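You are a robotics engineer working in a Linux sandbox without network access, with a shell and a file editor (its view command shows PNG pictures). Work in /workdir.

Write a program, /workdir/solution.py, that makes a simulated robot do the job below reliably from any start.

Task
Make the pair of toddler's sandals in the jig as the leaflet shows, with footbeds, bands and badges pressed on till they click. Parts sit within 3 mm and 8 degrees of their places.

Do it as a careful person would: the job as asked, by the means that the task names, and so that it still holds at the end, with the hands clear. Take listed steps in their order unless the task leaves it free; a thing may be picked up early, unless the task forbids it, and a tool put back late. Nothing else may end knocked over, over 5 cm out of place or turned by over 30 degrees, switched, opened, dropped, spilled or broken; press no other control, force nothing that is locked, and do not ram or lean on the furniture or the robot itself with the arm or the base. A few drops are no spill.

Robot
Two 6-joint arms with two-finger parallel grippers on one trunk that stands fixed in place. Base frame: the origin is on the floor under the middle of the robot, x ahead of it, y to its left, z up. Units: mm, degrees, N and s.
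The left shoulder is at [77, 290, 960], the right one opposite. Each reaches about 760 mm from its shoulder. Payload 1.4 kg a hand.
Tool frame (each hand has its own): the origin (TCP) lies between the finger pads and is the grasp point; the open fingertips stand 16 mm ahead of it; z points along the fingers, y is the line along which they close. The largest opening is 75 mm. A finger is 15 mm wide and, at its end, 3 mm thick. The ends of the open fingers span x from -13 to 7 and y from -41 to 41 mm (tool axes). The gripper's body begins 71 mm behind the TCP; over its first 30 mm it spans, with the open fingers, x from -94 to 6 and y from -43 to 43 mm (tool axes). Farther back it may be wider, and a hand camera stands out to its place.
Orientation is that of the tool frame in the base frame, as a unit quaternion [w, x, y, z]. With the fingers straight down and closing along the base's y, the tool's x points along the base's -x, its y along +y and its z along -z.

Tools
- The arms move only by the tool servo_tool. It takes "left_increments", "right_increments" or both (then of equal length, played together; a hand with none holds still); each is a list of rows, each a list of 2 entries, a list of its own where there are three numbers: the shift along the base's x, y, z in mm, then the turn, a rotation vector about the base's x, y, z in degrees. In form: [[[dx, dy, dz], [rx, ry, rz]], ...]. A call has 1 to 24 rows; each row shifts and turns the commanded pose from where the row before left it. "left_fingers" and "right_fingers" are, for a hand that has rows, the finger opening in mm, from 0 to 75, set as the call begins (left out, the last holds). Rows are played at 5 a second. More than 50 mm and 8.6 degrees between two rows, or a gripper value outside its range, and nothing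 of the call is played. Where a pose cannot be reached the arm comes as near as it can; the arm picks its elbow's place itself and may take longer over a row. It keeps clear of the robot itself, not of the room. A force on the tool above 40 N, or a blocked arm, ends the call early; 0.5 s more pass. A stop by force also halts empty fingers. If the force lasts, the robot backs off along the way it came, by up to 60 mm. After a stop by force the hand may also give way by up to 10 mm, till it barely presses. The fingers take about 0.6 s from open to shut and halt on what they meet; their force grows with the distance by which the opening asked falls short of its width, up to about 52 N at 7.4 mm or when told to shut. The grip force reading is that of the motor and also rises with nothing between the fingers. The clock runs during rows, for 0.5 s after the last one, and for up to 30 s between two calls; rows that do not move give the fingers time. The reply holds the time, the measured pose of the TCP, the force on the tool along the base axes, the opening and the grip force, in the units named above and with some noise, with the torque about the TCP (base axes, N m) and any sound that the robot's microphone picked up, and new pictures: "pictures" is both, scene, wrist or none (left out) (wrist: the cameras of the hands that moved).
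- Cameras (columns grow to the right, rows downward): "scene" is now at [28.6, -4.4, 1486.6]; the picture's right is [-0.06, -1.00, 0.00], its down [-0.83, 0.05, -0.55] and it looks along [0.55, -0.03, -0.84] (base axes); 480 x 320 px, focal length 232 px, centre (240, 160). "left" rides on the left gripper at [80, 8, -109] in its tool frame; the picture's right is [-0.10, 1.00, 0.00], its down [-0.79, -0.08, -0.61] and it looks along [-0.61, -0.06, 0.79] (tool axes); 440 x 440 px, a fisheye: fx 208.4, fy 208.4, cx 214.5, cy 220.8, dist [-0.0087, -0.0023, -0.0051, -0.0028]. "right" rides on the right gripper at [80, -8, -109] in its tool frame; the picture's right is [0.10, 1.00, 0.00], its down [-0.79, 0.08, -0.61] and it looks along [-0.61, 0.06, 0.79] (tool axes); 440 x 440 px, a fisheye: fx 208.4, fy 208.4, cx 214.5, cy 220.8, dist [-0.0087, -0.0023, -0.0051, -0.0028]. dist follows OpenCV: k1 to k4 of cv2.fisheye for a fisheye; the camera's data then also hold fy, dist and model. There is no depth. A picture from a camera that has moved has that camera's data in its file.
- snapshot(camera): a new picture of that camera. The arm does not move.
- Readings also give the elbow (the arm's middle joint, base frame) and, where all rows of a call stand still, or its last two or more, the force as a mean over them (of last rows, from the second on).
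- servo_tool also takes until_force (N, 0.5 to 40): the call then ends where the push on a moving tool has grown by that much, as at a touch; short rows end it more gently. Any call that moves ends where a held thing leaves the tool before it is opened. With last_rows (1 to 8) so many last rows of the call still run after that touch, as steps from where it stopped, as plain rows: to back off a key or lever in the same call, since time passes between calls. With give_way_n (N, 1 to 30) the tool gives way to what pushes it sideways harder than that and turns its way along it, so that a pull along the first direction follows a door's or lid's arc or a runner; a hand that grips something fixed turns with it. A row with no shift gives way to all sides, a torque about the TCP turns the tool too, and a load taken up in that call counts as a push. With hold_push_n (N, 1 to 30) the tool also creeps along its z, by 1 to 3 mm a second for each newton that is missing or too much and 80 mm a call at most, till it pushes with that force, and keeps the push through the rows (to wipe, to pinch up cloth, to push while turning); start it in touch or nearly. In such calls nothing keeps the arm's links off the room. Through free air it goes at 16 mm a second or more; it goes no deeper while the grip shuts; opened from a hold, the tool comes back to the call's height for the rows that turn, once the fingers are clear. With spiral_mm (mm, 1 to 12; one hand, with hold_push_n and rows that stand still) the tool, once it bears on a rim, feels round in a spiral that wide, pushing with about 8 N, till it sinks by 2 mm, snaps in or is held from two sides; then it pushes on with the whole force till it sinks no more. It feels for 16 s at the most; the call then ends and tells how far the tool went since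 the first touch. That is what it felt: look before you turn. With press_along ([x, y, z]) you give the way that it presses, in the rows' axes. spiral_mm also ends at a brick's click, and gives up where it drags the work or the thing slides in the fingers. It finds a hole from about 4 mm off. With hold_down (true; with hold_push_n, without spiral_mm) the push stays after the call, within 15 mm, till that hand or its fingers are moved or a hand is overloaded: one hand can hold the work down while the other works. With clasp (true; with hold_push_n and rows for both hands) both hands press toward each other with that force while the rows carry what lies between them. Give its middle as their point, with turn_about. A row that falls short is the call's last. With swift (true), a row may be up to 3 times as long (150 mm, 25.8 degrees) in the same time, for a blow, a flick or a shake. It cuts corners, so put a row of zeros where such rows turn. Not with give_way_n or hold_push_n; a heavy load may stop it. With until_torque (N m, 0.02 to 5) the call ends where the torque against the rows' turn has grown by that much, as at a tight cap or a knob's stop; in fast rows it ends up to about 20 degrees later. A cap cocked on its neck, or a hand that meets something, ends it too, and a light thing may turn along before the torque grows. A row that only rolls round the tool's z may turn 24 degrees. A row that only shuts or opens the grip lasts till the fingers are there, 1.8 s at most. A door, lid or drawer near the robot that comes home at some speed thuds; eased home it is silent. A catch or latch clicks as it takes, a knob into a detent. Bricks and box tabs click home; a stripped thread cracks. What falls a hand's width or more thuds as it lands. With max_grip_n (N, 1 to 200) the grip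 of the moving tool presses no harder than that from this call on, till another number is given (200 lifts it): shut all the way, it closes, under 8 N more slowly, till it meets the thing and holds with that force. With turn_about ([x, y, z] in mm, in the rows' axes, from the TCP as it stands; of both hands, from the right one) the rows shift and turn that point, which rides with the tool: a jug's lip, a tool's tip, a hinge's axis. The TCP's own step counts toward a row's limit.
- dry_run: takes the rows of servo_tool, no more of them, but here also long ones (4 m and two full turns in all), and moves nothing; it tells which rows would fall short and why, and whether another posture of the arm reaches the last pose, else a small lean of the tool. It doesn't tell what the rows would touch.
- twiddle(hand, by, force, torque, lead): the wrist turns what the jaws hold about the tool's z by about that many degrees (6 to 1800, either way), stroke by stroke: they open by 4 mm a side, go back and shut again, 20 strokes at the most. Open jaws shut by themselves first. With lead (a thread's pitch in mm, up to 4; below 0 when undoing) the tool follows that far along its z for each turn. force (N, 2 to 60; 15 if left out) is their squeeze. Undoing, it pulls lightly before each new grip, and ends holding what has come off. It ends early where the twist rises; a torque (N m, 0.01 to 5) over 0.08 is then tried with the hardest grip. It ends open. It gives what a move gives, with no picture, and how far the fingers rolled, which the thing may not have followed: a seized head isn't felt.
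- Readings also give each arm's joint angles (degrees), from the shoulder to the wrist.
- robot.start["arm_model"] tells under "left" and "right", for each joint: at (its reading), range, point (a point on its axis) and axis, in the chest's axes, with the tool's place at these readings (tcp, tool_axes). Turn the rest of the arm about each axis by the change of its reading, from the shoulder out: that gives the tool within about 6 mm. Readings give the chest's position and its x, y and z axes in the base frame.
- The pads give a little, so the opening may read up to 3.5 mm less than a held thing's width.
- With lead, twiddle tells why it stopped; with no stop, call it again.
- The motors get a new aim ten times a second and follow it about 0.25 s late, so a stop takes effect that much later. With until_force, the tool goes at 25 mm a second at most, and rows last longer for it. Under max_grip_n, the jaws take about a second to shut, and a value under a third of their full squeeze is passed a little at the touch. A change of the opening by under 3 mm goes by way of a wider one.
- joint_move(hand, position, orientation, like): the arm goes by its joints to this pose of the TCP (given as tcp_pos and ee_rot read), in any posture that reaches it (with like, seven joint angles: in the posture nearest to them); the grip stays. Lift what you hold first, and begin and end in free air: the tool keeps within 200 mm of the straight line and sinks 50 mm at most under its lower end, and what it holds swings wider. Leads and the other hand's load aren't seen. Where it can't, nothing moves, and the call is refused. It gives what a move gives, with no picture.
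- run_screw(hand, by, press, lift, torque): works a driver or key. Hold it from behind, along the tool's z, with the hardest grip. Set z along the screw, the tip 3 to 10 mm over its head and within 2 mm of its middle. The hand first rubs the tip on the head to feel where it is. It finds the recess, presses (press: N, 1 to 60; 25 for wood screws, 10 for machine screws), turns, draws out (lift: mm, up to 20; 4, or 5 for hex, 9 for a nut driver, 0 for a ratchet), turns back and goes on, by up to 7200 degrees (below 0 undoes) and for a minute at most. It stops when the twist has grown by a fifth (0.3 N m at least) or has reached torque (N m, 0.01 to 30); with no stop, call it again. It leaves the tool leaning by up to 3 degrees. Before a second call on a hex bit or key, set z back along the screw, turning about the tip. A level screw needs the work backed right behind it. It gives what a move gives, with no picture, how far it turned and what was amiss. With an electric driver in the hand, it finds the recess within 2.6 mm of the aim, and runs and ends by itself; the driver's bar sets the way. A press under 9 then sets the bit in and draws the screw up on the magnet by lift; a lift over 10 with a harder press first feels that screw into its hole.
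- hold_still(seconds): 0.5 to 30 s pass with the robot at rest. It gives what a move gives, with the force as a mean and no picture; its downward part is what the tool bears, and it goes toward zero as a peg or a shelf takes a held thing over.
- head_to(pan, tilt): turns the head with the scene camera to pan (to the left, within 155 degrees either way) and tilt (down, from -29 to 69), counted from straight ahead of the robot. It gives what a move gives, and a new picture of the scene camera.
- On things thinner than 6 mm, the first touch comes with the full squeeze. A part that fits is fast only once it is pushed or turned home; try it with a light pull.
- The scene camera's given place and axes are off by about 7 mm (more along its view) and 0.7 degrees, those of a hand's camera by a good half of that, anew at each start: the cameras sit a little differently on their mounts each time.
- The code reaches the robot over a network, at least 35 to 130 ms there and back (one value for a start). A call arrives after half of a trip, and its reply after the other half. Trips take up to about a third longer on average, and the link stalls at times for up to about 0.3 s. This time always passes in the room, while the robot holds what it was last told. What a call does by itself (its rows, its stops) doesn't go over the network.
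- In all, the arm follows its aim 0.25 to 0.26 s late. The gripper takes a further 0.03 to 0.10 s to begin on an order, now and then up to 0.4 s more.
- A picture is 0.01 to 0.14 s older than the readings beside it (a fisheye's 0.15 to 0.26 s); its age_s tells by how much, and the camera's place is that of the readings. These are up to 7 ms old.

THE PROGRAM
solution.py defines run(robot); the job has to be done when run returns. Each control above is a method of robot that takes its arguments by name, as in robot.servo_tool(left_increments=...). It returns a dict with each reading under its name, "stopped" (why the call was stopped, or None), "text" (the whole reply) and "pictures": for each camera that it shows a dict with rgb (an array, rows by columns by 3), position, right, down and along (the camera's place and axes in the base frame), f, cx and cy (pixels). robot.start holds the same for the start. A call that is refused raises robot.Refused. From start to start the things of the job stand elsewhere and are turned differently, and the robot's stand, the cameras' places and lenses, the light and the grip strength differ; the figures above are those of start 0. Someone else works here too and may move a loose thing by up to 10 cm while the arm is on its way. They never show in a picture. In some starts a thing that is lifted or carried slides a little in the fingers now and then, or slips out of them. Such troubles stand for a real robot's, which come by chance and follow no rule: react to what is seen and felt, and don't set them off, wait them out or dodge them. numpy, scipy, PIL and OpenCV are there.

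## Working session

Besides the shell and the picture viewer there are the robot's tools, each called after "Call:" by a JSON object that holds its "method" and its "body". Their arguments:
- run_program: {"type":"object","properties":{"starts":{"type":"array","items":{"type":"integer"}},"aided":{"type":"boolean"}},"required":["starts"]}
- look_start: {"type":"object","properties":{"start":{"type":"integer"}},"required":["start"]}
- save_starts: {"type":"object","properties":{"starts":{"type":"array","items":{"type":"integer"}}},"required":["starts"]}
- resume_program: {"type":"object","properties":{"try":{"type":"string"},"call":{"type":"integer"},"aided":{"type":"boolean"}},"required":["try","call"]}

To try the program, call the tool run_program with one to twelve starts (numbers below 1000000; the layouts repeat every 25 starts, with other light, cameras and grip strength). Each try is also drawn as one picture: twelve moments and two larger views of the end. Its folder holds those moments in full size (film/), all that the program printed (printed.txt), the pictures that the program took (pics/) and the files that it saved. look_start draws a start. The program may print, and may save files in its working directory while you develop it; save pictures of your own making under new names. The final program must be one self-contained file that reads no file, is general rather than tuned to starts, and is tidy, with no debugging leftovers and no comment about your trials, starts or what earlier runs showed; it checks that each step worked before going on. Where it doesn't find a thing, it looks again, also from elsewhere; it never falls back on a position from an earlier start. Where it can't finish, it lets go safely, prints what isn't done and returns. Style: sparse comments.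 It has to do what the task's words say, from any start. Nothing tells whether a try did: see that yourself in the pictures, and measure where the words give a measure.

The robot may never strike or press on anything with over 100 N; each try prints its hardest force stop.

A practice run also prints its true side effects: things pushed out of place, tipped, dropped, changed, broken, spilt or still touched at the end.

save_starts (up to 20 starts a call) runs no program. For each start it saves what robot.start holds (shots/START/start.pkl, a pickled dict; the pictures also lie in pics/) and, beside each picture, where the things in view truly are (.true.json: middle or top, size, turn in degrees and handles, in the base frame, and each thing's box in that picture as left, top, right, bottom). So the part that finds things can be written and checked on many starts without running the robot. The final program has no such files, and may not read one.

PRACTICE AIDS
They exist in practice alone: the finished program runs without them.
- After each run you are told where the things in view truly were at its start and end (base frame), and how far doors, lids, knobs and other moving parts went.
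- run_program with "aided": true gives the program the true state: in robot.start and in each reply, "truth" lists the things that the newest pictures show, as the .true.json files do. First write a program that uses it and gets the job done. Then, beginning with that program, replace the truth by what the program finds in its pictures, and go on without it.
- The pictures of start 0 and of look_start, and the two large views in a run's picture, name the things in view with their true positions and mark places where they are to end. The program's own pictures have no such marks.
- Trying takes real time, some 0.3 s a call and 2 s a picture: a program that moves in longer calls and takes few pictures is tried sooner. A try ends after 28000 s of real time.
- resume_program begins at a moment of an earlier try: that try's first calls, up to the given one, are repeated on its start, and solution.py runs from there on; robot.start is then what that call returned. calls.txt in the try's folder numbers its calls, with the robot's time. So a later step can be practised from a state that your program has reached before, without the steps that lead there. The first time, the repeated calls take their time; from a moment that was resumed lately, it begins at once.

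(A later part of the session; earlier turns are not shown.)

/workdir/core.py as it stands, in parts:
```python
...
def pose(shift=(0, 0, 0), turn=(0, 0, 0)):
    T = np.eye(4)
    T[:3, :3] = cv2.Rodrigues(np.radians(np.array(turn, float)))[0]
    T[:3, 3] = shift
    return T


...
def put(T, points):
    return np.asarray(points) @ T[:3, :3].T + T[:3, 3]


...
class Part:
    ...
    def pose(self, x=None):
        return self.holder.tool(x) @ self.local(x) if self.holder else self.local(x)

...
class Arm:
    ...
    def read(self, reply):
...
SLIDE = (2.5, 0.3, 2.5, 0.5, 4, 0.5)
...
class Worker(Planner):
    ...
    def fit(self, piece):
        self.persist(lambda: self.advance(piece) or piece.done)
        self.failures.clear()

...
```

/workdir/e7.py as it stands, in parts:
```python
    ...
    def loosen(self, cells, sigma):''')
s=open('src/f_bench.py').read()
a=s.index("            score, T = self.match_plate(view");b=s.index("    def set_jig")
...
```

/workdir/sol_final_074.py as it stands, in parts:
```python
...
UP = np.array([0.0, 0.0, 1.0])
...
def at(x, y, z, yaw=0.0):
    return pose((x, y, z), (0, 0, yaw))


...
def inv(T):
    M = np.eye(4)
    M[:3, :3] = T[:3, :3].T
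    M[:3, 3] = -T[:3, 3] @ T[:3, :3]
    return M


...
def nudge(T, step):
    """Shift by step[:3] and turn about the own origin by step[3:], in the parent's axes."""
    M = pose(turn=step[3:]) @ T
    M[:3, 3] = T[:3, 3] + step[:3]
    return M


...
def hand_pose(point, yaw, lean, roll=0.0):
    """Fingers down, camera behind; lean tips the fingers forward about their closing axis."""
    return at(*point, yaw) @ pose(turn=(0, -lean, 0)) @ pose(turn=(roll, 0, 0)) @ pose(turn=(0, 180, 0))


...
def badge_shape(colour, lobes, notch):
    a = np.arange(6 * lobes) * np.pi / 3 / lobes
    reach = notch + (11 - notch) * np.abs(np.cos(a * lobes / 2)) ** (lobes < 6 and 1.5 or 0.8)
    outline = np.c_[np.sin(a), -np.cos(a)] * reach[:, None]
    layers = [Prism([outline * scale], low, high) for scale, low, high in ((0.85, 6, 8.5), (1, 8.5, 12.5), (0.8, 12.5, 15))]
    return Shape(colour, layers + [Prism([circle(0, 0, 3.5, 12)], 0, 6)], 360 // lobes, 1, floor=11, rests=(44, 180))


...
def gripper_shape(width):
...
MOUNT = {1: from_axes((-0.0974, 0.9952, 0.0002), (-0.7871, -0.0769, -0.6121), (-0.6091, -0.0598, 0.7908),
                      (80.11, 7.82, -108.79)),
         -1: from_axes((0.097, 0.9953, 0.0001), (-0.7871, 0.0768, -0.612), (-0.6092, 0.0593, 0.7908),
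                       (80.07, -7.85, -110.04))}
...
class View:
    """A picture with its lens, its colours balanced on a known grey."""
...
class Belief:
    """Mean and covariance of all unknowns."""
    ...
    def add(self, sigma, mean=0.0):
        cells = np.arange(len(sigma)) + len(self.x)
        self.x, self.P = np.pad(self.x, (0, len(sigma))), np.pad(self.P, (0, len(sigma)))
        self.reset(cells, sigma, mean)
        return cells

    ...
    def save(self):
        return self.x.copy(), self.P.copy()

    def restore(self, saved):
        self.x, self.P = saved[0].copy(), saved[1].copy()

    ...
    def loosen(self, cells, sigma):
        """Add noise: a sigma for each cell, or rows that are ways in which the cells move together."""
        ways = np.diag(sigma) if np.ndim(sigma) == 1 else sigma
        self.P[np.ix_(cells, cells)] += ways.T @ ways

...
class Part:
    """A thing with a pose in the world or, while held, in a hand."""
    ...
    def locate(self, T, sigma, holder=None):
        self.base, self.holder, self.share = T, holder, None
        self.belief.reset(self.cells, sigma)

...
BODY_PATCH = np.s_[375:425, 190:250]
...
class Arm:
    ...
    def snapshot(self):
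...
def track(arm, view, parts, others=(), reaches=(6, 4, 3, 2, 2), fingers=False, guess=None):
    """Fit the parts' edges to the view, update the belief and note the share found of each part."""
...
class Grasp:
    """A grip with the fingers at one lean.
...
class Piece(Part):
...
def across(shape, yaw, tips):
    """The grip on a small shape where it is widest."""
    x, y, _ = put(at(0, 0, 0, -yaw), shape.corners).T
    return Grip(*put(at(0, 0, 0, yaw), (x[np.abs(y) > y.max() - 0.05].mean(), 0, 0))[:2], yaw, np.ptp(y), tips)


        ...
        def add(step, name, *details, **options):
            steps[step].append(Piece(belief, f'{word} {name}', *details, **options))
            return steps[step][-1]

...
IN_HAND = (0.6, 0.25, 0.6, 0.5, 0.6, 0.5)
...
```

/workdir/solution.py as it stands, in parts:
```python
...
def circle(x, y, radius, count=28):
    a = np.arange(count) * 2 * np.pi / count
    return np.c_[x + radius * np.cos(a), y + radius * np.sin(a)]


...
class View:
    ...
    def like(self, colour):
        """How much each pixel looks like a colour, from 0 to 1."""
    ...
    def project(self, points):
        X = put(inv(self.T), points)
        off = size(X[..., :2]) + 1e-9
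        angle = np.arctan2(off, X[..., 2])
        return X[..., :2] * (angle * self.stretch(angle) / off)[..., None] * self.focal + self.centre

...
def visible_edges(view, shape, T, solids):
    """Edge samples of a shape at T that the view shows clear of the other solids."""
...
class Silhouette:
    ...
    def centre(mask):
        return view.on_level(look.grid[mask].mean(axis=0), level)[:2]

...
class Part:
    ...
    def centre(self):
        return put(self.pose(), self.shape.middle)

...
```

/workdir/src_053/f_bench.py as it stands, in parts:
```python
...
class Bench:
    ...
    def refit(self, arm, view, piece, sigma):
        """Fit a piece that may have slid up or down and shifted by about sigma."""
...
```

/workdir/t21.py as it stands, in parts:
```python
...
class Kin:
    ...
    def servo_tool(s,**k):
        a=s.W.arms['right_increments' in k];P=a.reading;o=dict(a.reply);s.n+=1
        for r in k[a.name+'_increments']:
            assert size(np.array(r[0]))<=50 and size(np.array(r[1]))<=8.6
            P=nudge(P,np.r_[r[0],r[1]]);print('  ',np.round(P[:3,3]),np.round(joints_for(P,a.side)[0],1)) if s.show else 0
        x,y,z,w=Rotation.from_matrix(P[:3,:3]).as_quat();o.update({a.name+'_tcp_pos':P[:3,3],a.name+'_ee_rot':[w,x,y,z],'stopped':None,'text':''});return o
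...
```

View /workdir/v/a.png

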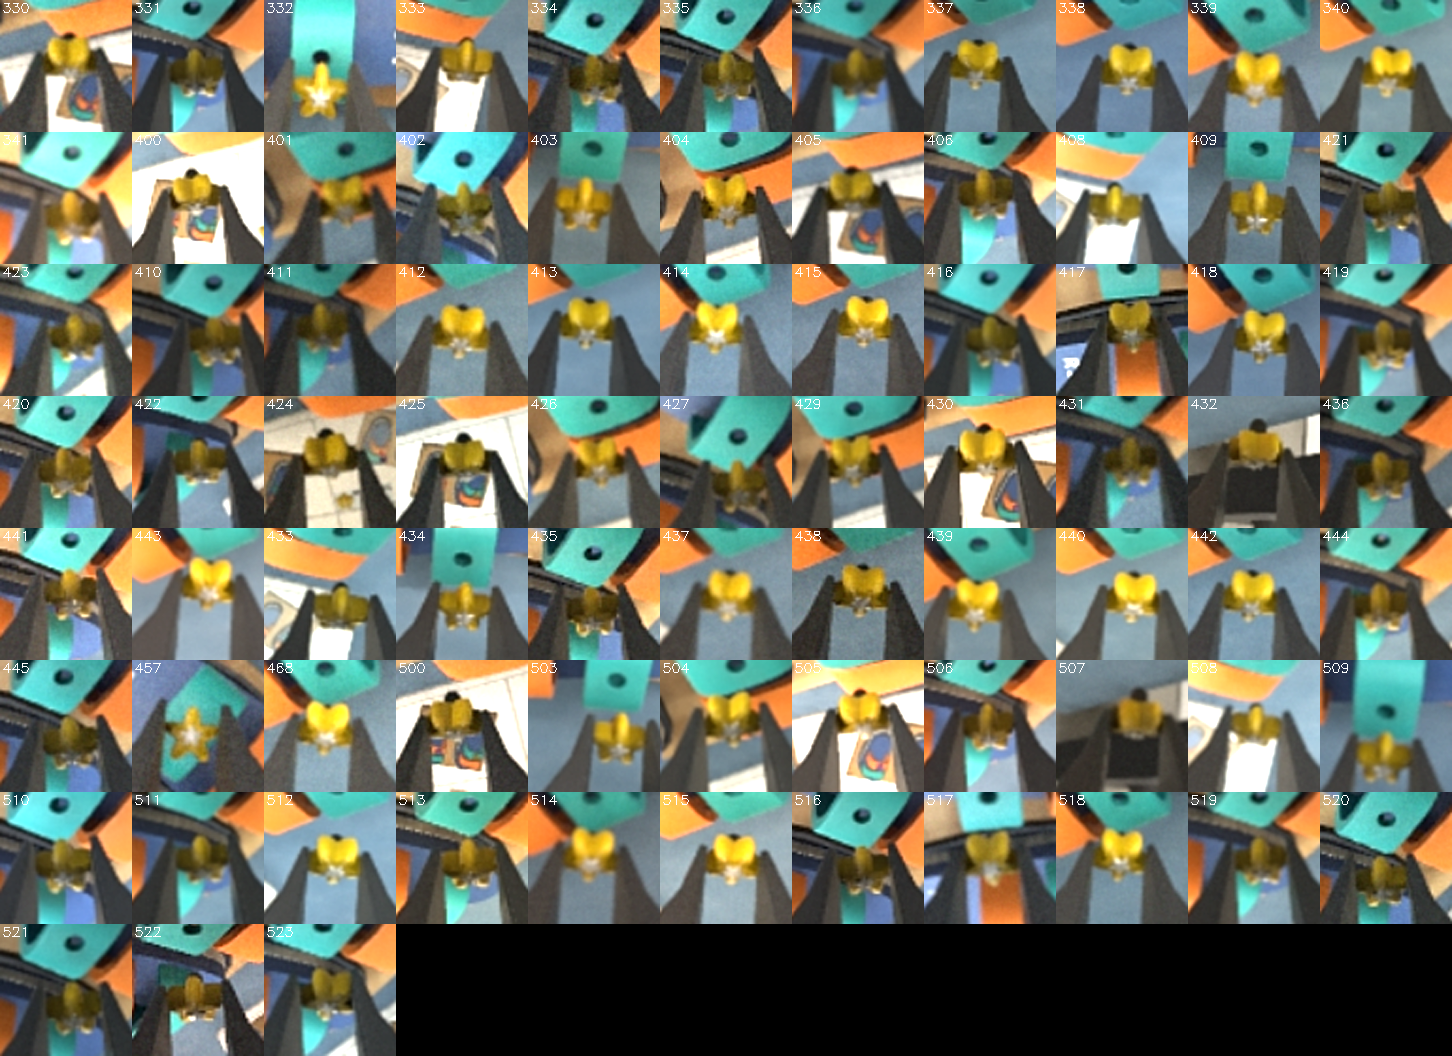

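```bash
cd /workdir && cat > t91.py <<'E'
import glob,json,sys,cv2,numpy as np,pickle,types
from sol_final_074 import *
def load(f):
    p=json.load(open(f[:-3]+'json')); p['rgb']=cv2.imread(f)[...,::-1].astype(np.float32); return p
class Fake:
    def __init__(s,side,T,width):
        s.belief=Belief(); s.side=side; s.T=T; s.width=width
        s.cells=s.belief.add([1e-3]*6); s.mount=s.belief.add((3.1,1.6,3.7,.3,.3,.3))
    def tool(s,x=None): return nudge(s.T,(s.belief.x if x is None else x)[s.cells])
    def camera(s,x=None):
        x=s.belief.x if x is None else x
        return s.tool(x)@nudge(MOUNT[s.side],x[s.mount])
    def solids(s): return [(p,s.tool()) for p in gripper_shape(s.width)]
SH={'star':badge_shape('yellow',5,6.5),'flower':badge_shape('purple',6,8.3)}
def setup(name,a,b,side,Tp):
    p=load(b); v=View(p,p['rgb'][BODY_PATCH].mean(axis=(0,1)))
    shape=SH[name]
    arm=Fake(side,v.T@inv(MOUNT[side]),20.3 if name=='star' else 21.3)
    track(arm,v,[],(),(9,6,4,3,2,2),fingers=True)
    arm.belief.P=arm.belief.P*0.05
    lean=np.degrees(np.arctan2(Tp[2,0],-Tp[2,2]))
    ref=hand_pose((0,0,0),0,20); sgn=np.sign(np.degrees(np.arctan2(ref[2,0],-ref[2,2])))
    return arm,v,shape,lean*sgn
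def trial(arm,v,shape,lean,yaw,turn,sig=0.5):
    saved=arm.belief.save()
    piece=Part(arm.belief,'x',shape)
    g=Grasp(across(shape,yaw,7.5),lean)
    piece.locate(inv(g.squared)@at(0,0,0,turn),IN_HAND,arm)
    best=(0,0,0)
    base=arm.belief.save()
    up=np.r_[arm.tool()[:3,:3].T@UP,0,0,0]
    for shift in (0,-3.5,3.5):
        arm.belief.restore(base)
        arm.belief.loosen(piece.cells,np.vstack([np.diag((.7,.3,.7,.5,.5,.5)),2.5*up]))
        arm.belief.x[piece.cells]+=up*shift
        track(arm,v,[piece],(),(7,4,3,2))
        best=max(best,(piece.share or 0,piece.extent,shift))
    arm.belief.restore(saved)
    return best
if __name__=='__main__':
  for name,a,b,side,Tp,c in pickle.load(open('held.pkl','rb'))[::-1]:
    if name!=sys.argv[1]: continue
    arm,v,shape,lean=setup(name,a,b,side,Tp)
    if name=='star':
        r=[trial(arm,v,shape,lean,y,t) for y in (18,54) for t in (0,18,-18)]
    else: r=[trial(arm,v,shape,lean,0,t) for t in (0,30)]
    print(b.split('start')[1][:3],side,int(lean),' '.join('%.2f/%2d'%x[:2] for x in r),flush=True)
E
time timeout 200 python3 t91.py star
```

```text
523 1 21 0.50/34 0.70/31 0.43/30 0.55/36 0.50/36 0.71/32
522 1 24 0.78/35 0.62/29 0.64/31 0.49/33 0.57/34 0.50/30
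521 1 6 0.84/52 0.62/39 0.52/40 0.54/46 0.47/46 0.43/44
520 1 11 0.84/40 0.60/35 0.66/36 0.57/40 0.54/41 0.56/39
519 1 22 0.90/35 0.55/30 0.59/30 0.54/33 0.55/32 0.46/31
518 -1 12 0.27/43 0.33/39 0.48/34 0.79/41 0.41/40 0.45/43
517 1 13 0.26/43 0.33/37 0.36/40 0.68/40 0.44/44 0.53/42
516 1 11 0.81/46 0.63/38 0.68/39 0.49/40 0.51/43 0.50/39
515 -1 24 0.32/33 0.38/31 0.48/29 0.75/32 0.51/31 0.44/34
514 -1 15 0.22/40 0.36/36 0.41/36 0.71/39 0.45/39 0.40/41
513 1 15 0.92/39 0.67/35 0.59/36 0.57/41 0.55/40 0.72/38
512 -1 21 0.35/33 0.47/30 0.47/32 0.78/36 0.49/34 0.53/35
511 1 20 0.83/35 0.64/32 0.60/33 0.50/35 0.41/36 0.48/32
510 1 13 0.82/43 0.57/38 0.65/38 0.45/42 0.38/43 0.33/40
509 -1 16 0.90/35 0.57/33 0.55/32 0.25/36 0.34/33 0.33/35
508 -1 29 0.94/30 0.66/29 0.72/26 0.48/30 0.65/28 0.60/29
507 -1 43 0.71/33 0.67/31 0.75/28 0.70/29 0.71/34 0.68/34
506 1 22 0.86/33 0.54/30 0.62/31 0.53/32 0.46/34 0.48/30
505 1 26 0.44/33 0.48/30 0.55/29 0.73/32 0.63/34 0.58/32
504 1 14 0.35/44 0.47/38 0.50/40 0.86/42 0.53/42 0.51/42
503 -1 14 0.61/41 0.35/39 0.47/36 0.14/42 0.13/41 0.24/43
500 1 34 0.45/30 0.59/29 0.50/31 0.82/29 0.59/37 0.71/32
468 -1 12 0.33/45 0.44/40 0.41/36 0.82/42 0.40/41 0.45/44
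457 -1 -31 1.00/38 0.29/38 0.29/35 0.14/36 0.21/40 0.20/38
445 1 12 0.80/44 0.63/38 0.71/39 0.67/41 0.52/44 0.54/39
444 1 22 0.88/35 0.51/30 0.66/32 0.49/32 0.50/36 0.59/31
442 -1 21 0.38/34 0.44/30 0.52/30 0.77/34 0.55/35 0.49/35
440 -1 24 0.34/32 0.38/31 0.51/28 0.70/32 0.49/32 0.51/35
439 -1 15 0.39/41 0.44/35 0.44/35 0.73/39 0.36/38 0.49/38
438 -1 22 0.36/35 0.47/31 0.48/31 0.83/36 0.51/34 0.47/37
437 -1 20 0.37/34 0.38/31 0.47/32 0.74/37 0.50/36 0.47/36
435 1 14 0.80/39 0.58/34 0.68/35 0.38/38 0.39/39 0.50/37
434 -1 16 0.91/36 0.60/34 0.59/33 0.21/38 0.32/34 0.40/36
433 -1 29 0.89/30 0.72/33 0.70/28 0.49/30 0.77/30 0.70/37
443 -1 12 0.25/44 0.35/39 0.50/35 0.85/42 0.46/41 0.40/43
441 1 11 0.87/48 0.65/38 0.73/39 0.60/42 0.53/44 0.59/39
436 1 20 0.82/34 0.58/30 0.65/31 0.52/35 0.50/35 0.56/30
432 -1 43 0.69/34 0.77/31 0.73/30 0.73/33 0.69/34 0.80/35
431 1 23 0.94/35 0.62/30 0.62/31 0.47/34 0.41/32 0.41/33
430 1 26 0.44/36 0.54/30 0.50/31 0.75/35 0.63/37 0.62/34
429 1 14 0.32/40 0.46/35 0.43/37 0.78/40 0.57/44 0.51/40
427 1 7 0.86/50 0.53/40 0.59/41 0.34/44 0.35/44 0.22/45
426 1 17 0.30/36 0.50/33 0.42/34 0.75/38 0.45/38 0.39/35
425 1 34 0.51/30 0.65/28 0.73/28 0.84/29 0.63/32 0.71/31
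424 1 35 0.39/34 0.53/29 0.62/30 0.74/31 0.67/35 0.63/33
422 1 24 0.86/33 0.63/29 0.69/29 0.40/32 0.56/32 0.47/31
420 1 12 0.80/44 0.61/37 0.58/41 0.44/42 0.37/44 0.56/39
419 1 22 0.93/35 0.56/29 0.63/31 0.45/33 0.48/35 0.51/31
418 -1 12 0.41/42 0.40/38 0.48/36 0.85/41 0.44/40 0.44/45
417 1 13 0.30/45 0.37/36 0.38/37 0.76/38 0.58/42 0.52/40
416 1 11 0.88/44 0.61/37 0.60/39 0.55/42 0.52/43 0.49/39
415 -1 24 0.37/33 0.37/30 0.54/29 0.71/34 0.58/34 0.49/35
414 -1 15 0.40/42 0.39/36 0.43/35 0.74/39 0.47/39 0.38/39
413 -1 22 0.29/35 0.45/31 0.50/31 0.77/35 0.50/34 0.48/34
412 -1 20 0.42/36 0.43/32 0.53/32 0.78/37 0.49/35 0.55/37
411 1 21 0.93/32 0.52/30 0.51/30 0.58/34 0.41/36 0.58/33
410 1 13 0.86/43 0.54/36 0.59/37 0.42/39 0.32/41 0.45/37
423 1 21 0.89/34 0.54/30 0.61/29 0.58/33 0.50/32 0.42/32
421 1 7 0.87/50 0.58/42 0.71/41 0.41/44 0.43/46 0.37/44
409 -1 16 0.81/39 0.54/35 0.44/34 0.43/39 0.28/37 0.26/40
408 -1 29 0.91/29 0.76/29 0.56/27 0.52/30 0.67/29 0.74/31
406 1 22 0.77/35 0.60/31 0.64/32 0.54/35 0.41/36 0.57/33
405 1 26 0.41/34 0.55/29 0.54/29 0.82/33 0.67/35 0.63/33
404 1 14 0.29/42 0.49/36 0.39/37 0.72/40 0.45/43 0.52/42
403 -1 15 0.84/42 0.48/38 0.43/38 0.39/41 0.39/38 0.33/39
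402 1 7 0.85/51 0.52/42 0.49/41 0.39/45 0.36/46 0.26/46
401 1 17 0.40/37 0.43/34 0.48/33 0.77/37 0.52/38 0.46/38
400 1 34 0.48/30 0.53/28 0.66/30 0.82/29 0.71/33 0.63/30
341 1 11 0.82/44 0.48/37 0.54/40 0.48/41 0.61/44 0.38/41
340 -1 24 0.32/33 0.38/29 0.40/29 0.67/33 0.45/31 0.37/32
339 -1 15 0.39/40 0.47/37 0.48/35 0.69/42 0.48/38 0.51/39
338 -1 22 0.38/34 0.41/31 0.43/30 0.74/34 0.46/33 0.49/35
337 -1 20 0.27/33 0.52/31 0.57/30 0.87/34 0.53/34 0.52/36
336 1 21 0.83/37 0.64/31 0.49/32 0.54/34 0.45/36 0.50/32
335 1 13 0.85/42 0.51/36 0.57/37 0.51/39 0.33/44 0.37/38
334 1 10 0.76/44 0.57/38 0.56/40 0.50/42 0.38/44 0.39/39
333 -1 29 0.86/30 0.60/30 0.65/27 0.45/31 0.68/30 0.76/31
332 -1 -12 0.86/53 0.39/51 0.40/49 0.16/52 0.20/51 0.37/54
331 1 22 0.89/34 0.61/30 0.69/32 0.61/34 0.51/36 0.56/31
330 1 25 0.46/32 0.49/29 0.53/29 0.76/32 0.64/33 0.60/34
real	0m20.257s
user	0m20.400s
sys	0m0.052s
```

```bash
cd /workdir && cat ed.py | head -30; cat final.py; cat > e20.py <<'E'
from ed import *
s=open('src/f_bench.py').read()
new='''    def refit_star(self, arm, view, piece):
        """Fit a freshly held star, which the pads may have turned till two of its points lie flat against one."""
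        saved, gripped, fits = self.belief.save(), piece.base, []
        for spin in (0, piece.shape.period / 4, -piece.shape.period / 4):
            turned = gripped @ at(0, 0, 0, spin)
            sideways = put(turned, piece.shape.corners)[:, 1]
            piece.base, piece.share = pose((0, -(sideways.min() + sideways.max()) / 2, 0)) @ turned, None
            self.belief.restore(saved)
            self.refit(arm, view, piece, SLIDE)
            fits.append((piece.share - 0.13 * bool(spin), piece.share, piece.base, self.belief.save()))
        _, piece.share, piece.base, best = max(fits, key=lambda fit: fit[0])
        self.belief.restore(best)

'''
open('new_method.txt','w').write(new)
E
python3 e20.py; cat > t92.py <<'E'
from t91 import *
import textwrap, sol_final_074 as S
ns=dict(vars(S)); exec(textwrap.dedent(open('new_method.txt').read()).replace("    _, piece.share","    self.fits=[f[1] for f in fits]\n    _, piece.share"),ns)
class B(Bench):
    def __init__(s,arm): s.belief=arm.belief; s.pieces=[]
    def known(s): return []
    refit_star=ns['refit_star']
rng=np.random.default_rng(int(sys.argv[1]))
for name,a,b,side,Tp,c in pickle.load(open('held.pkl','rb'))[::-1]:
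    if name!='star': continue
    arm,v,shape,lean=setup(name,a,b,side,Tp)
    yaw=max((18,54),key=lambda y:trial(arm,v,shape,lean,y,0)[0])
    if '523' in b: yaw=18
    saved=arm.belief.save(); row=[]
    for k in range(3):
        arm.belief.restore(saved)
        piece=Part(arm.belief,'x',shape); g=Grasp(across(shape,yaw,7.5),lean+rng.normal()*2*bool(k))
        piece.locate(pose(rng.normal(size=3)*(1,0,1)*bool(k))@inv(g.squared),IN_HAND,arm)
        bench=B(arm); bench.refit_star(arm,v,piece)
        row.append(bench.fits)
    d=[max(f[1:])-f[0] for f in row]
    if max(d)>-0.03: print(b.split('start')[1][:3],side,int(lean),np.round(row,2).tolist(),np.round(d,2),flush=True)
E
(timeout 250 python3 t92.py 1 > o1.txt &  timeout 250 python3 t92.py 2 > o2.txt; wait); cat o1.txt; echo; cat o2.txt
```

```text
def sub(p,*pairs):
    p='/workdir/src/'+p;s=open(p).read()
    for a,b in zip(pairs[::2],pairs[1::2]):
        assert a in s,(p,a);s=s.replace(a,b)
    open(p,'w').write(s)
def between(p,a,b,new):
    p='/workdir/src/'+p;s=open(p).read();i=s.index(a);j=s.index(b,i) if b else len(s)
    open(p,'w').write(s[:i]+new+s[j:])
import re,ast,subprocess
subprocess.run(['python3','/workdir/build.py'])
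s=open('/workdir/core.py').read()
s=s[:s.index('\n\ndef say(')]
s=''.join(l for l in s.splitlines(True) if not l.lstrip().startswith('say('))
assert 'say(' not in s
t=ast.parse(s)
names=[n.id for n in ast.walk(t) if isinstance(n,ast.Name)]+[n.attr for n in ast.walk(t) if isinstance(n,ast.Attribute)]
loads={n.id for n in ast.walk(t) if isinstance(n,ast.Name) and isinstance(n.ctx,ast.Load)}|{n.attr for n in ast.walk(t) if isinstance(n,ast.Attribute) and isinstance(n.ctx,ast.Load)}
print('unused',sorted(set(names)-loads),[n.name for n in ast.walk(t) if isinstance(n,(ast.FunctionDef,ast.ClassDef)) and n.name not in loads])
for f in ast.walk(t):
    if isinstance(f,ast.FunctionDef):
        l={n.id for n in ast.walk(f) if isinstance(n,ast.Name) and isinstance(n.ctx,ast.Load)}
        u=({a.arg for a in f.args.args}|{n.id for n in ast.walk(f) if isinstance(n,ast.Name)})-l-{'self','_'}
        if u:print(f.name,u)
print('long',[(i+1,len(l)) for i,l in enumerate(s.splitlines()) if len(l)>132],len(s.splitlines()))
open('/workdir/sol_final.py','w').write(s)
523 1 21 [[0.5, 0.6, 0.49], [0.52, 0.62, 0.45], [0.47, 0.59, 0.44]] [0.1  0.11 0.13]
507 -1 43 [[0.71, 0.62, 0.67], [0.74, 0.66, 0.73], [0.68, 0.59, 0.68]] [-0.04 -0.01  0.01]
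432 -1 43 [[0.69, 0.64, 0.68], [0.69, 0.52, 0.69], [0.68, 0.7, 0.78]] [-0.01 -0.    0.09]
430 1 26 [[0.75, 0.56, 0.51], [0.69, 0.69, 0.56], [0.72, 0.66, 0.52]] [-0.19  0.   -0.07]
424 1 35 [[0.73, 0.67, 0.53], [0.72, 0.69, 0.59], [0.7, 0.67, 0.61]] [-0.06 -0.03 -0.03]
421 1 7 [[0.77, 0.63, 0.77], [0.85, 0.6, 0.69], [0.84, 0.63, 0.59]] [ 0.   -0.15 -0.22]

523 1 21 [[0.5, 0.6, 0.49], [0.42, 0.53, 0.5], [0.47, 0.6, 0.51]] [0.1  0.11 0.12]
505 1 26 [[0.68, 0.55, 0.48], [0.64, 0.54, 0.69], [0.72, 0.58, 0.58]] [-0.12  0.05 -0.14]
432 -1 43 [[0.69, 0.64, 0.68], [0.71, 0.67, 0.81], [0.77, 0.68, 0.79]] [-0.01  0.09  0.01]
425 1 34 [[0.83, 0.63, 0.6], [0.77, 0.68, 0.66], [0.78, 0.66, 0.78]] [-0.2  -0.09  0.  ]
424 1 35 [[0.73, 0.67, 0.53], [0.69, 0.76, 0.57], [0.65, 0.66, 0.58]] [-0.06  0.07  0.01]
416 1 11 [[0.82, 0.61, 0.56], [0.75, 0.6, 0.72], [0.85, 0.59, 0.57]] [-0.21 -0.02 -0.26]
421 1 7 [[0.77, 0.63, 0.77], [0.82, 0.58, 0.59], [0.81, 0.54, 0.73]] [ 0.   -0.22 -0.07]
400 1 34 [[0.82, 0.69, 0.51], [0.62, 0.67, 0.59], [0.82, 0.6, 0.62]] [-0.13  0.05 -0.21]
```

```bash
cd /workdir && sed -n 550,582p solution.py; cat > t93.py <<'E'
from t91 import *
import sol_final_074 as S
rows=[r for r in pickle.load(open('held.pkl','rb')) if r[0]=='star']
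ims=[]
for tag in ('523','432','421','505','400','424'):
    name,a,b,side,Tp,c=[r for r in rows if 'start'+tag in r[2]][0]
    arm,v,shape,lean=setup(name,a,b,side,Tp)
    yaw=18 if tag=='523' else max((18,54),key=lambda y:trial(arm,v,shape,lean,y,0)[0])
    saved=arm.belief.save(); col=[]
    for turn in (0,18,-18):
        arm.belief.restore(saved)
        piece=Part(arm.belief,'x',shape); g=Grasp(across(shape,yaw,7.5),lean)
        piece.locate(inv(g.squared)@at(0,0,0,turn),IN_HAND,arm)
        up=np.r_[arm.tool()[:3,:3].T@UP,0,0,0]
        arm.belief.loosen(piece.cells,np.vstack([np.diag((.7,.3,.7,.5,.5,.5)),2.5*up]))
        track(arm,v,[piece],(),(7,4,3,2))
        e=visible_edges(v,shape,piece.pose(),arm.solids()); px=v.project(put(piece.pose(),e[0]))
        c0=v.project(piece.centre()).round().astype(int)-24
        im=cv2.resize(np.uint8(np.clip(cv2.imread(b)*1.6,0,255))[c0[1]:c0[1]+48,c0[0]:c0[0]+48],None,fx=5,fy=5,interpolation=cv2.INTER_CUBIC)
        for p in px: cv2.circle(im,tuple(np.int32((p-c0+.5)*5)),1,(0,0,255),-1)
        cv2.putText(im,f'{tag} {turn} {piece.share:.2f}',(2,12),0,.45,(255,255,255),1); col.append(im)
    m=cv2.resize(np.uint8(v.like('yellow')*255)[c0[1]:c0[1]+48,c0[0]:c0[0]+48],None,fx=5,fy=5,interpolation=cv2.INTER_NEAREST)
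    ims.append(np.vstack(col+[np.dstack([m]*3)]))
cv2.imwrite('v/a.png',np.hstack(ims))
E
python3 t93.py
```

```text
def overlap(a, b):
    return (a & b).sum() / max((a | b).sum(), 1)


class Silhouette:
    """A colour blob on a coarse grid, less what the hand hides, and how far each ray gets among the things."""

    def __init__(self, view, blob, hand, things=()):
        x, y, w, h = cv2.boundingRect(np.uint8(blob))
        pad, stride = max(w, h) // 2 + 4, max(1, max(w, h) // 26)
        grid = np.mgrid[x - pad:x + w + pad:stride, y - pad:y + h + pad:stride].reshape(2, -1).T
        grid, self.eye = grid[view.shows(grid, 2)], view.T[:3, 3]
        self.view, self.tone = view, np.median(view.image[blob].max(axis=1))
        self.grid = grid[~hidden(self.eye, view.rays(grid), np.inf, hand)]
        self.rays, self.seen = view.rays(self.grid), blob[self.grid[:, 1], self.grid[:, 0]]
        self.depth = np.full(len(self.rays), 2048.0)
        for step in 2.0 ** np.arange(10, -2, -1):
            self.depth -= step * hidden(self.eye, self.rays, self.depth - step, things)

    def cover(self, shape, T):
        return shape.blocks(T, self.eye, self.rays, self.depth)

    def spotted(self, T):
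        """How well the white middle or else the black peg of a badge at T shows."""
        top = put(inv(T), self.eye)[2] > 10
        points = put(T, np.c_[circle(0, 0, 2, 8), np.full(8, 15.5 if top else 1.5)])
        rgb = sample(self.view.image, self.view.project(points)) / self.tone
        return np.mean(ramp(rgb.min(axis=1), 0.55, 0.95) if top else ramp(rgb.max(axis=1), 0.65, 0.4))

    def line(self, mask):
        return self.eye, unit(self.rays[mask].mean(axis=0))
```

View /workdir/v/a.png

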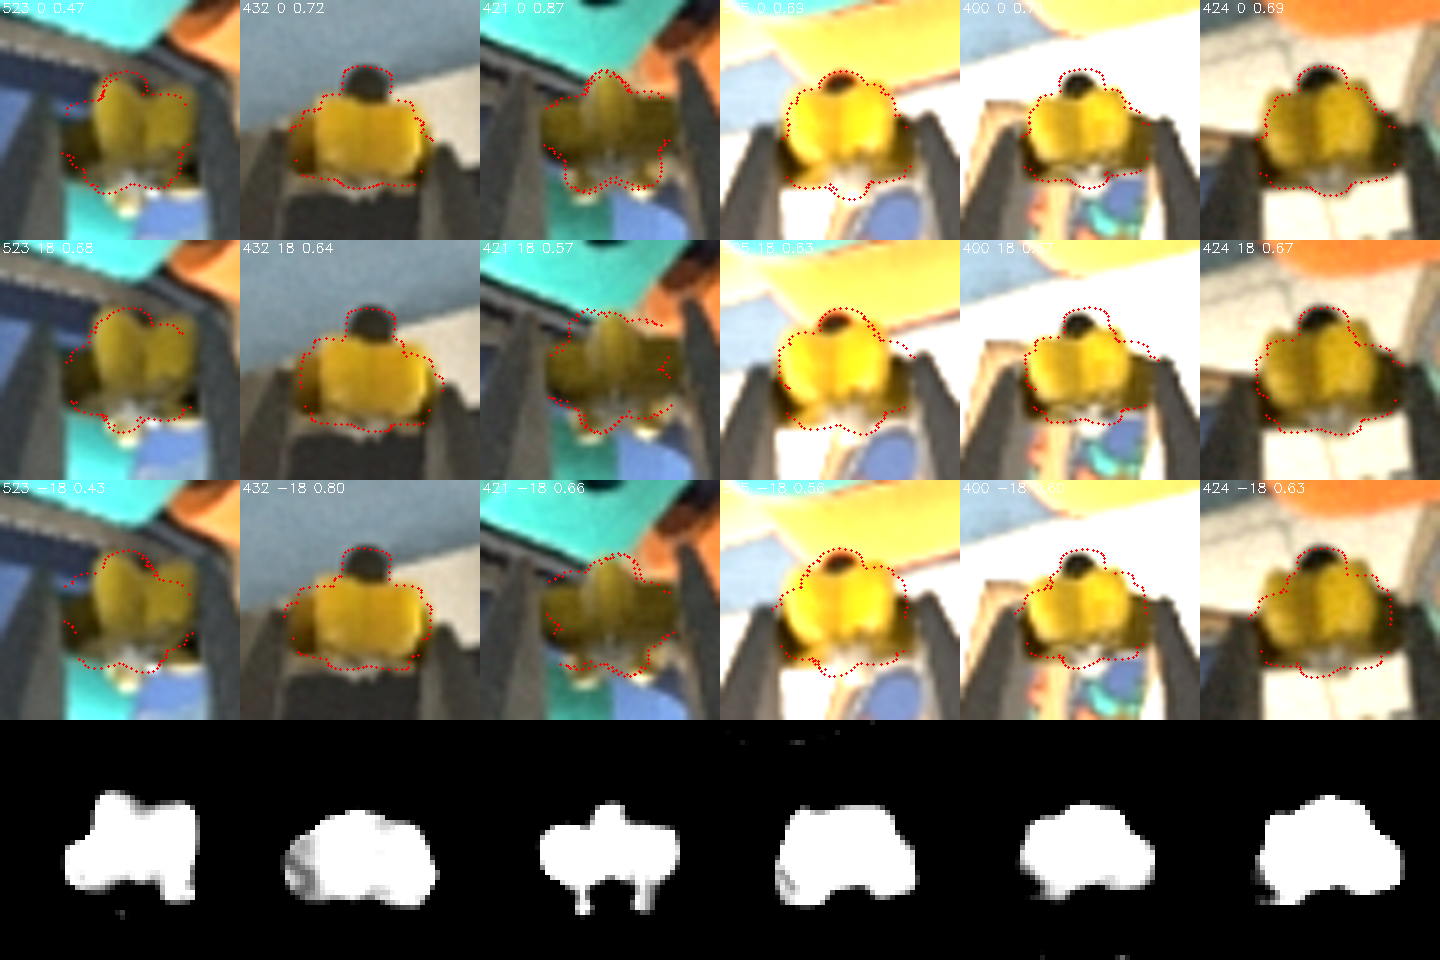

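```bash
cd /workdir && cat > solution.py <<'E'
import numpy as np
from scipy.spatial.transform import Rotation
def run(robot):
    r=robot.start
    w,x,y,z=r['left_ee_rot']; R=Rotation.from_quat([x,y,z,w]).as_matrix()
    about=(R@np.array([-2.5,0,11.5])).tolist()
    def show(tag,r): print(tag,r['left_tcp_pos'],r['left_ee_rot'],r['left_force'],r['left_torque'],r['left_width'],r.get('heard'),r.get('stopped'))
    show('start',r)
    robot.snapshot(camera='left')
    for k in range(3):
        r=robot.servo_tool(left_increments=[[[0,0,0],[0,0,-3.2]]]*2+[[[0,0,0],[0,0,0]]]*2,turn_about=about,pictures='wrist'); show('turn',r)
    r=robot.servo_tool(left_increments=[[[0,0,0],[0,0,0]]],left_fingers=36,pictures='wrist'); show('open',r)
    r=robot.servo_tool(left_increments=[[[0,0,12],[0,0,0]]]*3,pictures='wrist'); show('up',r)
    r=robot.servo_tool(left_increments=[[[-15,30,20],[0,0,0]]]*5,pictures='wrist'); show('away',r)
E
```

```text
(no output)
```

Call:
{"method": "resume_program", "body": {"try": "076_start523", "call": 371, "aided": true}}

```text
start 523: the program ran to its end; ended at 704 s after 7 calls; force stops 0; side effects: none; picture: runs/077_start523/film.png
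truly, at the start (base frame, mm): left sandal sole middle [490.0, 135.0, 752.0], turned -95.0 degrees; heel cushion middle [565.0, 418.0, 748.0], turned -164.0 degrees; squeaker middle [358.0, 262.0, 748.0], turned 48.0 degrees; light module middle [436.0, 302.0, 748.0], turned 69.0 degrees; right sandal sole middle [506.0, -249.0, 752.0], turned -85.0 degrees; heel cushion middle [308.0, -319.0, 748.0], turned -45.0 degrees; squeaker middle [478.0, -433.0, 748.0], turned 151.0 degrees; light module middle [552.0, -476.0, 748.0], turned 124.0 degrees; left sandal footbed middle [573.0, 289.0, 747.0], turned 98.0 degrees; orange low sandal band middle [333.0, 121.0, 763.0], turned -30.0 degrees; teal high sandal band middle [291.0, 283.0, 769.0], turned 66.0 degrees; yellow star badge middle [315.0, -81.0, 759.0], turned -90.0 degrees; right sandal footbed middle [510.0, -363.0, 747.0], turned -88.0 degrees; teal low sandal band middle [333.0, -246.0, 763.0], turned -74.0 degrees; orange high sandal band middle [369.0, -405.0, 769.0], turned -138.0 degrees; purple flower badge middle [315.0, -20.0, 759.0], turned -90.0 degrees
truly, at the end (base frame, mm): left sandal sole middle [492.0, 11.0, 764.0], turned -90.0 degrees; right sandal sole middle [492.0, -112.0, 764.0], turned -90.0 degrees; left sandal footbed middle [492.0, 11.0, 777.0], turned -90.0 degrees; orange low sandal band middle [526.0, 11.0, 796.0], turned 90.0 degrees; teal high sandal band middle [482.0, 11.0, 802.0], turned 91.0 degrees; yellow star badge middle [482.0, 10.0, 833.0], turned -89.0 degrees; right sandal footbed middle [492.0, -112.0, 777.0], turned -90.0 degrees; teal low sandal band middle [527.0, -112.0, 796.0], turned -89.0 degrees; orange high sandal band middle [483.0, -112.0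, 802.0], turned -89.0 degrees; purple flower badge middle [315.0, -20.0, 759.0], turned -90.0 degrees; sealer handle middle [330.0, -600.0, 751.0], turned -90.0 degrees; timer module middle [327.0, -700.0, 757.0], turned -90.0 degrees; clamp strip middle [490.0, -577.0, 753.0], turned 0.0 degrees; clamp strip middle [490.0, -625.0, 753.0], turned 0.0 degrees; glass cloth cover middle [490.0, -695.0, 749.0], turned 0.0 degrees; leaflet middle [727.0, -106.0, 873.0], turned -91.0 degrees
start [475.4, 11.8, 850.4] [0.161, 0.43, 0.886, -0.062] [-3.6, 3.8, 0.0] [0.02, 0.05, -0.01] 19.0 snap stopped in row 10 (left hand): the force on the tool changed by as much as was asked; the commanded pose now lies on the row's line, as far along as the tool got
turn [476.4, 12.1, 851.0] [0.16, 0.476, 0.862, -0.069] [-3.6, 1.6, -0.1] [-0.01, -0.03, 0.02] 19.0 pop None
turn [477.6, 13.2, 850.9] [0.158, 0.521, 0.835, -0.077] [-1.0, 0.0, 0.5] [0.02, -0.05, 0.03] 19.0 None None
turn [478.0, 14.5, 850.9] [0.153, 0.567, 0.805, -0.084] [-2.3, 1.1, 1.4] [0.02, -0.05, 0.03] 19.0 None None
open [477.8, 12.1, 850.7] [0.153, 0.568, 0.804, -0.088] [0.5, -0.4, 1.0] [0.01, 0.0, 0.09] 36.0 None None
up [478.3, 12.7, 883.1] [0.152, 0.569, 0.803, -0.088] [-2.5, 0.7, -1.8] [-0.01, -0.01, 0.06] 36.0 None None
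away [403.0, 162.6, 983.7] [0.152, 0.569, 0.803, -0.087] [2.2, -1.1, 0.6] [0.01, -0.06, 0.03] 36.0 None None
```

```bash
cd /workdir && cp sol_final_074.py solution.py && ls runs/077*/pics | tail
```

```text
420_left.json
420_left.png
421_left.json
421_left.png
422_left.json
422_left.png
423_left.json
423_left.png
424_left.json
424_left.png
```

```bash
cd /workdir; grep -n "say(" src/h_work.py | head -20; grep -h -i "star" runs/046_start*/printed.txt | head -12 | cut -c1-200; echo; head -c 1500 runs/072_start434/printed.txt; echo; ls runs/*/log.pkl | sed 's/_start.*//' | uniq -c | tail
```

```text
52:                say('touch', arm.tips() - piece.ground)
67:            say('grip', arm.width, grasp.width, gap(arm.tool(), piece.pose() @ G))
139:        say('drag', piece.name, arm.name, way, end[:3, 3], heading(end), arm.joints(piece.pose() @ G)[0])
146:        say('hooked', arm.force, arm.tips(), gap(arm.tool(), piece.pose() @ G))
148:        say('dragged', arm.force, arm.tips())
178:            say('   miss', gap(piece.goal() @ twin, piece.pose()), proud(), arm.force, self.clicks() - clicks, arm.tips() - piece.goal()[2, 3] - piece.entry)
190:                say('   near', offset, gap(piece.goal() @ twin, piece.pose()))
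211:                        say('   pushed', gap(piece.goal() @ twin, piece.pose()), proud(), arm.force, self.clicks() - clicks)
218:                say('STUCK')
231:        say('inspect', piece.name, piece.share, piece.astray().max(), gap(piece.goal(), piece.pose()))
247:            say('pressed', piece.name, arm.joints(arm.tool())[0], arm.force, self.clicks() - clicks)
300:        say('plan', piece.name, arm.name, grasp.lean, grasp.width, self.margin, spot is not None and (spot[:3, 3], round(heading(spot)), round(tilt_of(spot))))
379:def say(*words):

Both sandals are made.

      1 runs/012
      1 runs/013
      1 runs/014
      1 runs/015
      1 runs/016
      1 runs/017
      1 runs/018
      1 runs/019
      1 runs/020
      3 runs/021
```

```bash
cd /workdir && for d in runs/*_start*; do f=$d/printed.txt; [ -f $f ] && grep -l "grip" $f; done 2>/dev/null | sed 's/_start.*//' | uniq -c | tr '\n' ' '; echo; ls runs/046_start*/ | head -12; grep -h "grip" runs/046_start*/* 2>/dev/null | head -5; sed -n 379,400p src/h_work.py
```

```text
      1 runs/004       1 runs/026      12 runs/035       1 runs/049       1 runs/050       1 runs/055       1 runs/056       1 runs/057       1 runs/058       1 runs/059       1 runs/060       1 runs/061       1 runs/062       1 runs/063 
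runs/046_start357/:
calls.txt
cases.pk
ck_0050.pkl
ck_0105.pkl
ck_0141.pkl
ck_0162.pkl
ck_0181.pkl
ck_0204.pkl
ck_0225.pkl
ck_0248.pkl
ck_0271.pkl
grip 65.1 64.5 [ 0.03  1.08 -0.59  0.14  0.11  0.5 ]
grip 64.5 64.5 [ 0.67  0.63  0.23  0.08 -0.17 -0.02]
grip 65.4 64.5 [ 0.08 -0.31  0.51  0.23 -0.06  0.26]
grip 64.8 64.5 [ 0.43  0.08  1.27 -0.25 -0.26  0.11]
grip 21.0 21.6 [-0.68  0.22  0.76 -0.08  0.2  -0.29]
def say(*words):
    print(*(round(float(w), 2) if isinstance(w, float) else w for w in words))
```

```bash
cd /workdir && cat > t94.py <<'E'
import glob,re
for d in sorted(glob.glob('runs/0[2-7]*_start*')):
    fs=[f for f in glob.glob(d+'/*.txt') if 'calls' not in f]
    for f in fs:
        t=open(f,errors='ignore').read()
        if '\ngrip ' not in t: continue
        name=None; row={}
        for l in t.splitlines():
            m=re.match(r'plan (left|right) (.*?) (left|right) (-?\d+)',l)
            if m: name=(m[2],m[3][0],m[4])
            m=re.match(r'grip ([\d.]+) ([\d.]+)',l)
            if m and name: row.setdefault(name[0],[]).append(f'{name[1]}{name[2]}:{m[1]}')
        if 'star badge' in row: print(d[5:],'star',*row['star badge'],'| flower',*row.get('flower badge',[]),'| sq',*row.get('squeaker',[])[-2:],'| cu',*row.get('heel cushion',[])[-2:]); break
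E
python3 t94.py | tail -70
```

```text
025_start160 star l4:19.2 | flower r4:20.8 | sq l12:14.6 r12:14.6 | cu l34:24.3 r12:24.3
025_start174 star l40:19.0 | flower r28:20.9 | sq l34:14.4 r28:14.4 | cu l45:24.2 r20:24.2
027_start176 star l12:19.1 | flower l12:20.8 | sq l28:14.5 l20:14.5 | cu l12:24.4 l34:24.4
027_start182 star r-5:19.1 | flower r-5:20.9 | sq l12:14.3 r20:14.3 | cu l12:24.2 r12:24.2
027_start186 star l20:18.8 | flower r20:20.6 | sq l20:14.2 r20:14.5 | cu l12:24.1 r12:24.1
027_start187 star r20:18.8 | flower r12:20.5 | sq l12:14.2 r20:14.2 | cu l28:24.2 r20:24.2
027_start188 star r20:18.7 | flower r12:20.9 | sq l20:14.4 r12:14.4 | cu l12:24.1 r12:24.5
027_start189 star r12:19.0 | flower r12:20.5 | sq l20:14.6 r12:14.3 | cu l12:24.4 r12:24.2
027_start190 star r20:18.9 | flower r12:20.4 | sq l34:14.4 r12:14.5 | cu l12:24.3 r12:24.4
027_start192 star l12:18.9 | flower r12:20.6 | sq l12:14.3 r12:14.4 | cu l12:24.2 r12:24.2
027_start196 star l12:19.2 | flower r20:20.8 | sq l12:14.4 r12:14.4 | cu l20:24.4 r12:24.4
029_start200 star l34:19.2 | flower r28:20.7 | sq l34:13.3 r20:14.4 | cu l20:24.4 r28:24.1
029_start202 star l12:19.2 | flower r12:20.7 | sq l12:14.4 r12:14.4 | cu l20:24.3 r12:24.3
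029_start203 star r12:19.2 | flower r12:20.8 r12:20.8 | sq l12:14.4 r12:14.4 | cu l28:24.4 r12:24.4
029_start208 star r28:18.8 | flower r20:20.4 | sq l28:14.4 r12:14.5 | cu l20:24.2 r12:24.2
029_start209 star r12:18.9 | flower r12:20.6 r4:20.6 r12:21.0 | sq r12:14.5 r12:14.5 | cu l12:24.4 r12:24.4
030_start225 star l34:18.9 | flower r28:20.8 | sq l34:14.4 r28:14.4 | cu l20:24.3 r28:24.3
030_start227 star l12:19.1 | flower r12:20.7 | sq l12:14.3 l12:14.6 | cu l20:24.3 r12:24.3
030_start228 star r12:19.0 | flower r12:20.5 | sq l12:14.4 r12:14.4 | cu l28:24.3 r12:24.3
030_start229 star l12:18.9 | flower r20:20.3 | sq l12:14.3 r28:14.3 | cu l12:24.1 r20:24.1
030_start230 star l28:18.9 | flower r20:20.9 | sq l20:14.5 r20:14.5 | cu l12:24.4 r12:24.4
030_start231 star r20:19.0 | flower r12:20.8 | sq r28:14.6 r28:14.6 | cu l12:24.2 r20:24.2
030_start233 star r28:19.2 | flower r20:20.4 | sq l28:14.4 r12:14.4 | cu l20:24.1 r12:24.1
030_start234 star r12:18.9 | flower r12:20.5 | sq r12:14.6 r12:14.3 | cu l12:24.3 r12:24.3
030_start235 star l12:19.0 | flower r12:20.5 | sq l12:14.4 r12:14.4 | cu l34:23.9 r12:24.3
030_start244 star r20:19.0 | flower r12:20.6 | sq l12:14.3 r12:14.4 | cu l12:24.4 r12:24.3
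030_start245 star l12:18.9 | flower l20:20.4 | sq l12:14.7 r12:14.4 | cu l12:24.3 r12:24.3
030_start247 star l28:18.8 | flower r20:20.4 | sq l20:14.2 r20:14.2 | cu r12:24.4 r12:24.1
035_start257 star l-5:19.9 | flower r-14:21.0 | sq l12:14.3 r20:14.3 | cu l12:24.1 r12:24.1
035_start261 star l20:19.9 | flower r20:20.3 | sq l20:14.3 r20:14.3 | cu l12:24.1 r12:24.1
035_start262 star r20:19.8 | flower r12:20.3 | sq l12:14.3 r20:14.3 | cu r28:23.9 r28:24.2
035_start263 star r20:19.9 | flower r12:20.7 | sq l20:14.4 r12:14.4 | cu l12:24.2 r12:24.2
035_start264 star r12:19.7 | flower r12:20.4 | sq l20:14.5 r12:14.5 | cu r12:24.4 r12:24.4
035_start265 star r20:19.6 | flower r12:20.7 | sq l34:14.4 r12:14.4 | cu l12:24.1 r12:24.4
035_start266 star l12:20.0 | flower r12:20.8 | sq l12:14.4 r12:14.4 | cu r34:24.4 r34:24.4
035_start267 star l12:19.7 | flower r12:20.6 | sq l12:14.3 r12:14.5 | cu l12:24.2 r12:24.2
035_start268 star r12:19.6 | flower r12:20.6 | sq l12:14.3 r12:14.3 | cu l34:24.1 r12:24.1
035_start271 star l12:20.0 | flower r20:20.5 | sq l28:14.5 r12:14.2 | cu l20:24.2 r12:24.2
035_start273 star l20:19.8 | flower r12:20.8 | sq l12:14.2 r12:14.5 | cu l12:24.4 r12:24.4
036_start261 star l20:19.9 | flower r20:20.3 | sq l20:14.3 r20:14.3 | cu l12:24.1 r12:24.1
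036_start271 star l12:20.0 | flower r20:20.5 | sq l20:14.5 r12:14.2 | cu l20:24.2 r12:24.2
036_start277 star l4:20.0 | flower | sq l12:14.5 l12:14.5 | cu l12:24.5 r12:24.2
036_start279 star l12:19.7 l12:19.7 l12:19.7 l12:19.7 l12:19.7 l12:19.7 l20:11.2 l20:20.7 l20:20.1 l20:20.4 l12:19.7 l12:19.7 | flower | sq l12:14.6 r28:14.3 | cu l12:24.5 r20:24.1
036_start284 star r4:19.8 | flower r12:20.5 r22:0.0 r22:18.4 r12:20.9 | sq r12:14.4 r12:14.4 | cu r12:24.3 r12:24.3
036_start288 star r20:19.7 | flower r12:20.7 r4:20.4 r34:0.0 r34:0.0 r34:0.0 r34:0.0 | sq l20:14.3 r12:14.3 | cu l20:24.1 r12:24.1
036_start292 star l4:19.8 l49:19.8 | flower r12:20.5 | sq l12:14.6 r12:14.3 | cu l12:24.2 r12:24.2
039_start277 star l4:19.8 l12:20.0 | flower r12:20.5 | sq l12:14.5 l12:14.5 | cu l20:24.2 r12:24.2
039_start279 star l12:19.7 l49:16.0 l49:0.0 l49:0.0 l49:0.0 l16:19.7 l12:19.7 | flower r20:20.4 | sq l12:14.6 r28:14.3 | cu r20:24.1 r20:24.1
039_start284 star r12:19.8 | flower r12:20.5 | sq r12:14.4 r12:14.2 | cu l12:24.5 r12:24.3
039_start288 star l20:19.7 | flower r12:20.7 r20:20.7 | sq l20:14.3 r12:14.3 | cu l12:24.1 r12:24.1
039_start299 star l34:20.0 l34:20.0 r45:18.9 | flower r28:20.7 | sq l34:14.4 r20:14.4 | cu l20:24.4 r20:24.4
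039_start303 star r4:19.8 r20:19.8 | flower r12:20.5 | sq l12:14.4 r12:14.4 | cu l28:24.5 r12:24.5
039_start305 star l28:19.8 | flower r20:20.9 r28:20.9 | sq l20:14.3 r20:14.4 | cu l12:24.4 r12:24.3
039_start310 star l12:19.8 r34:0.0 | flower | sq r12:14.4 r12:14.4 | cu l34:24.3 r12:24.3
039_start315 star r20:19.7 | flower r12:20.6 r52:18.8 r52:19.1 r4:20.6 r28:20.3 | sq l34:14.5 r12:14.5 | cu l12:24.1 r12:24.4
039_start319 star l20:20.1 | flower r12:20.5 r12:20.9 | sq l12:14.4 r12:14.4 | cu l12:24.3 r12:24.3
039_start320 star l12:19.9 | flower r20:20.6 | sq l12:14.3 r12:14.3 | cu l12:24.1 r12:24.1
039_start322 star l28:19.8 l28:19.8 l52:19.8 l28:19.8 | flower | sq l20:14.3 r20:14.5 | cu r12:24.4 r12:24.4
046_start357 star r45:19.8 | flower r-14:21.0 | sq l12:14.4 r20:14.4 | cu l12:24.3 r12:24.3
046_start359 star r12:19.8 | flower r12:20.8 | sq r12:14.5 r12:14.3 | cu l12:24.4 r12:24.2
046_start367 star l12:19.7 | flower r12:20.6 | sq l12:14.4 r12:14.4 | cu l12:24.2 r12:24.2
046_start371 star l12:20.0 | flower r20:20.7 | sq l28:14.4 r12:14.4 | cu r12:24.4 r12:24.4
046_start373 star l20:19.8 | flower r12:20.5 | sq l12:14.3 r12:14.3 | cu l12:24.2 r12:24.2
046_start374 star l34:19.7 | flower r28:20.9 | sq l34:14.5 r20:14.5 | cu l20:24.4 r20:24.4
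046_start376 star l12:19.7 | flower l12:20.8 | sq l20:14.3 l20:14.3 | cu l12:24.3 l34:24.3
046_start377 star l12:19.8 | flower r12:20.5 | sq l12:14.4 l12:14.4 | cu l12:24.3 r12:24.3
046_start378 star r12:19.8 | flower r12:20.6 | sq l12:14.4 r12:14.4 | cu l28:24.0 r12:24.4
046_start382 star r-5:19.8 | flower r-14:20.9 | sq l12:14.4 r20:14.2 | cu l12:24.1 r12:24.3
046_start396 star l12:19.8 | flower r20:20.7 | sq l28:14.4 r12:14.4 | cu l20:24.3 r12:24.3
046_start398 star l20:19.8 | flower r20:20.5 | sq l12:14.4 r12:14.4 | cu l12:24.3 r12:24.3
```

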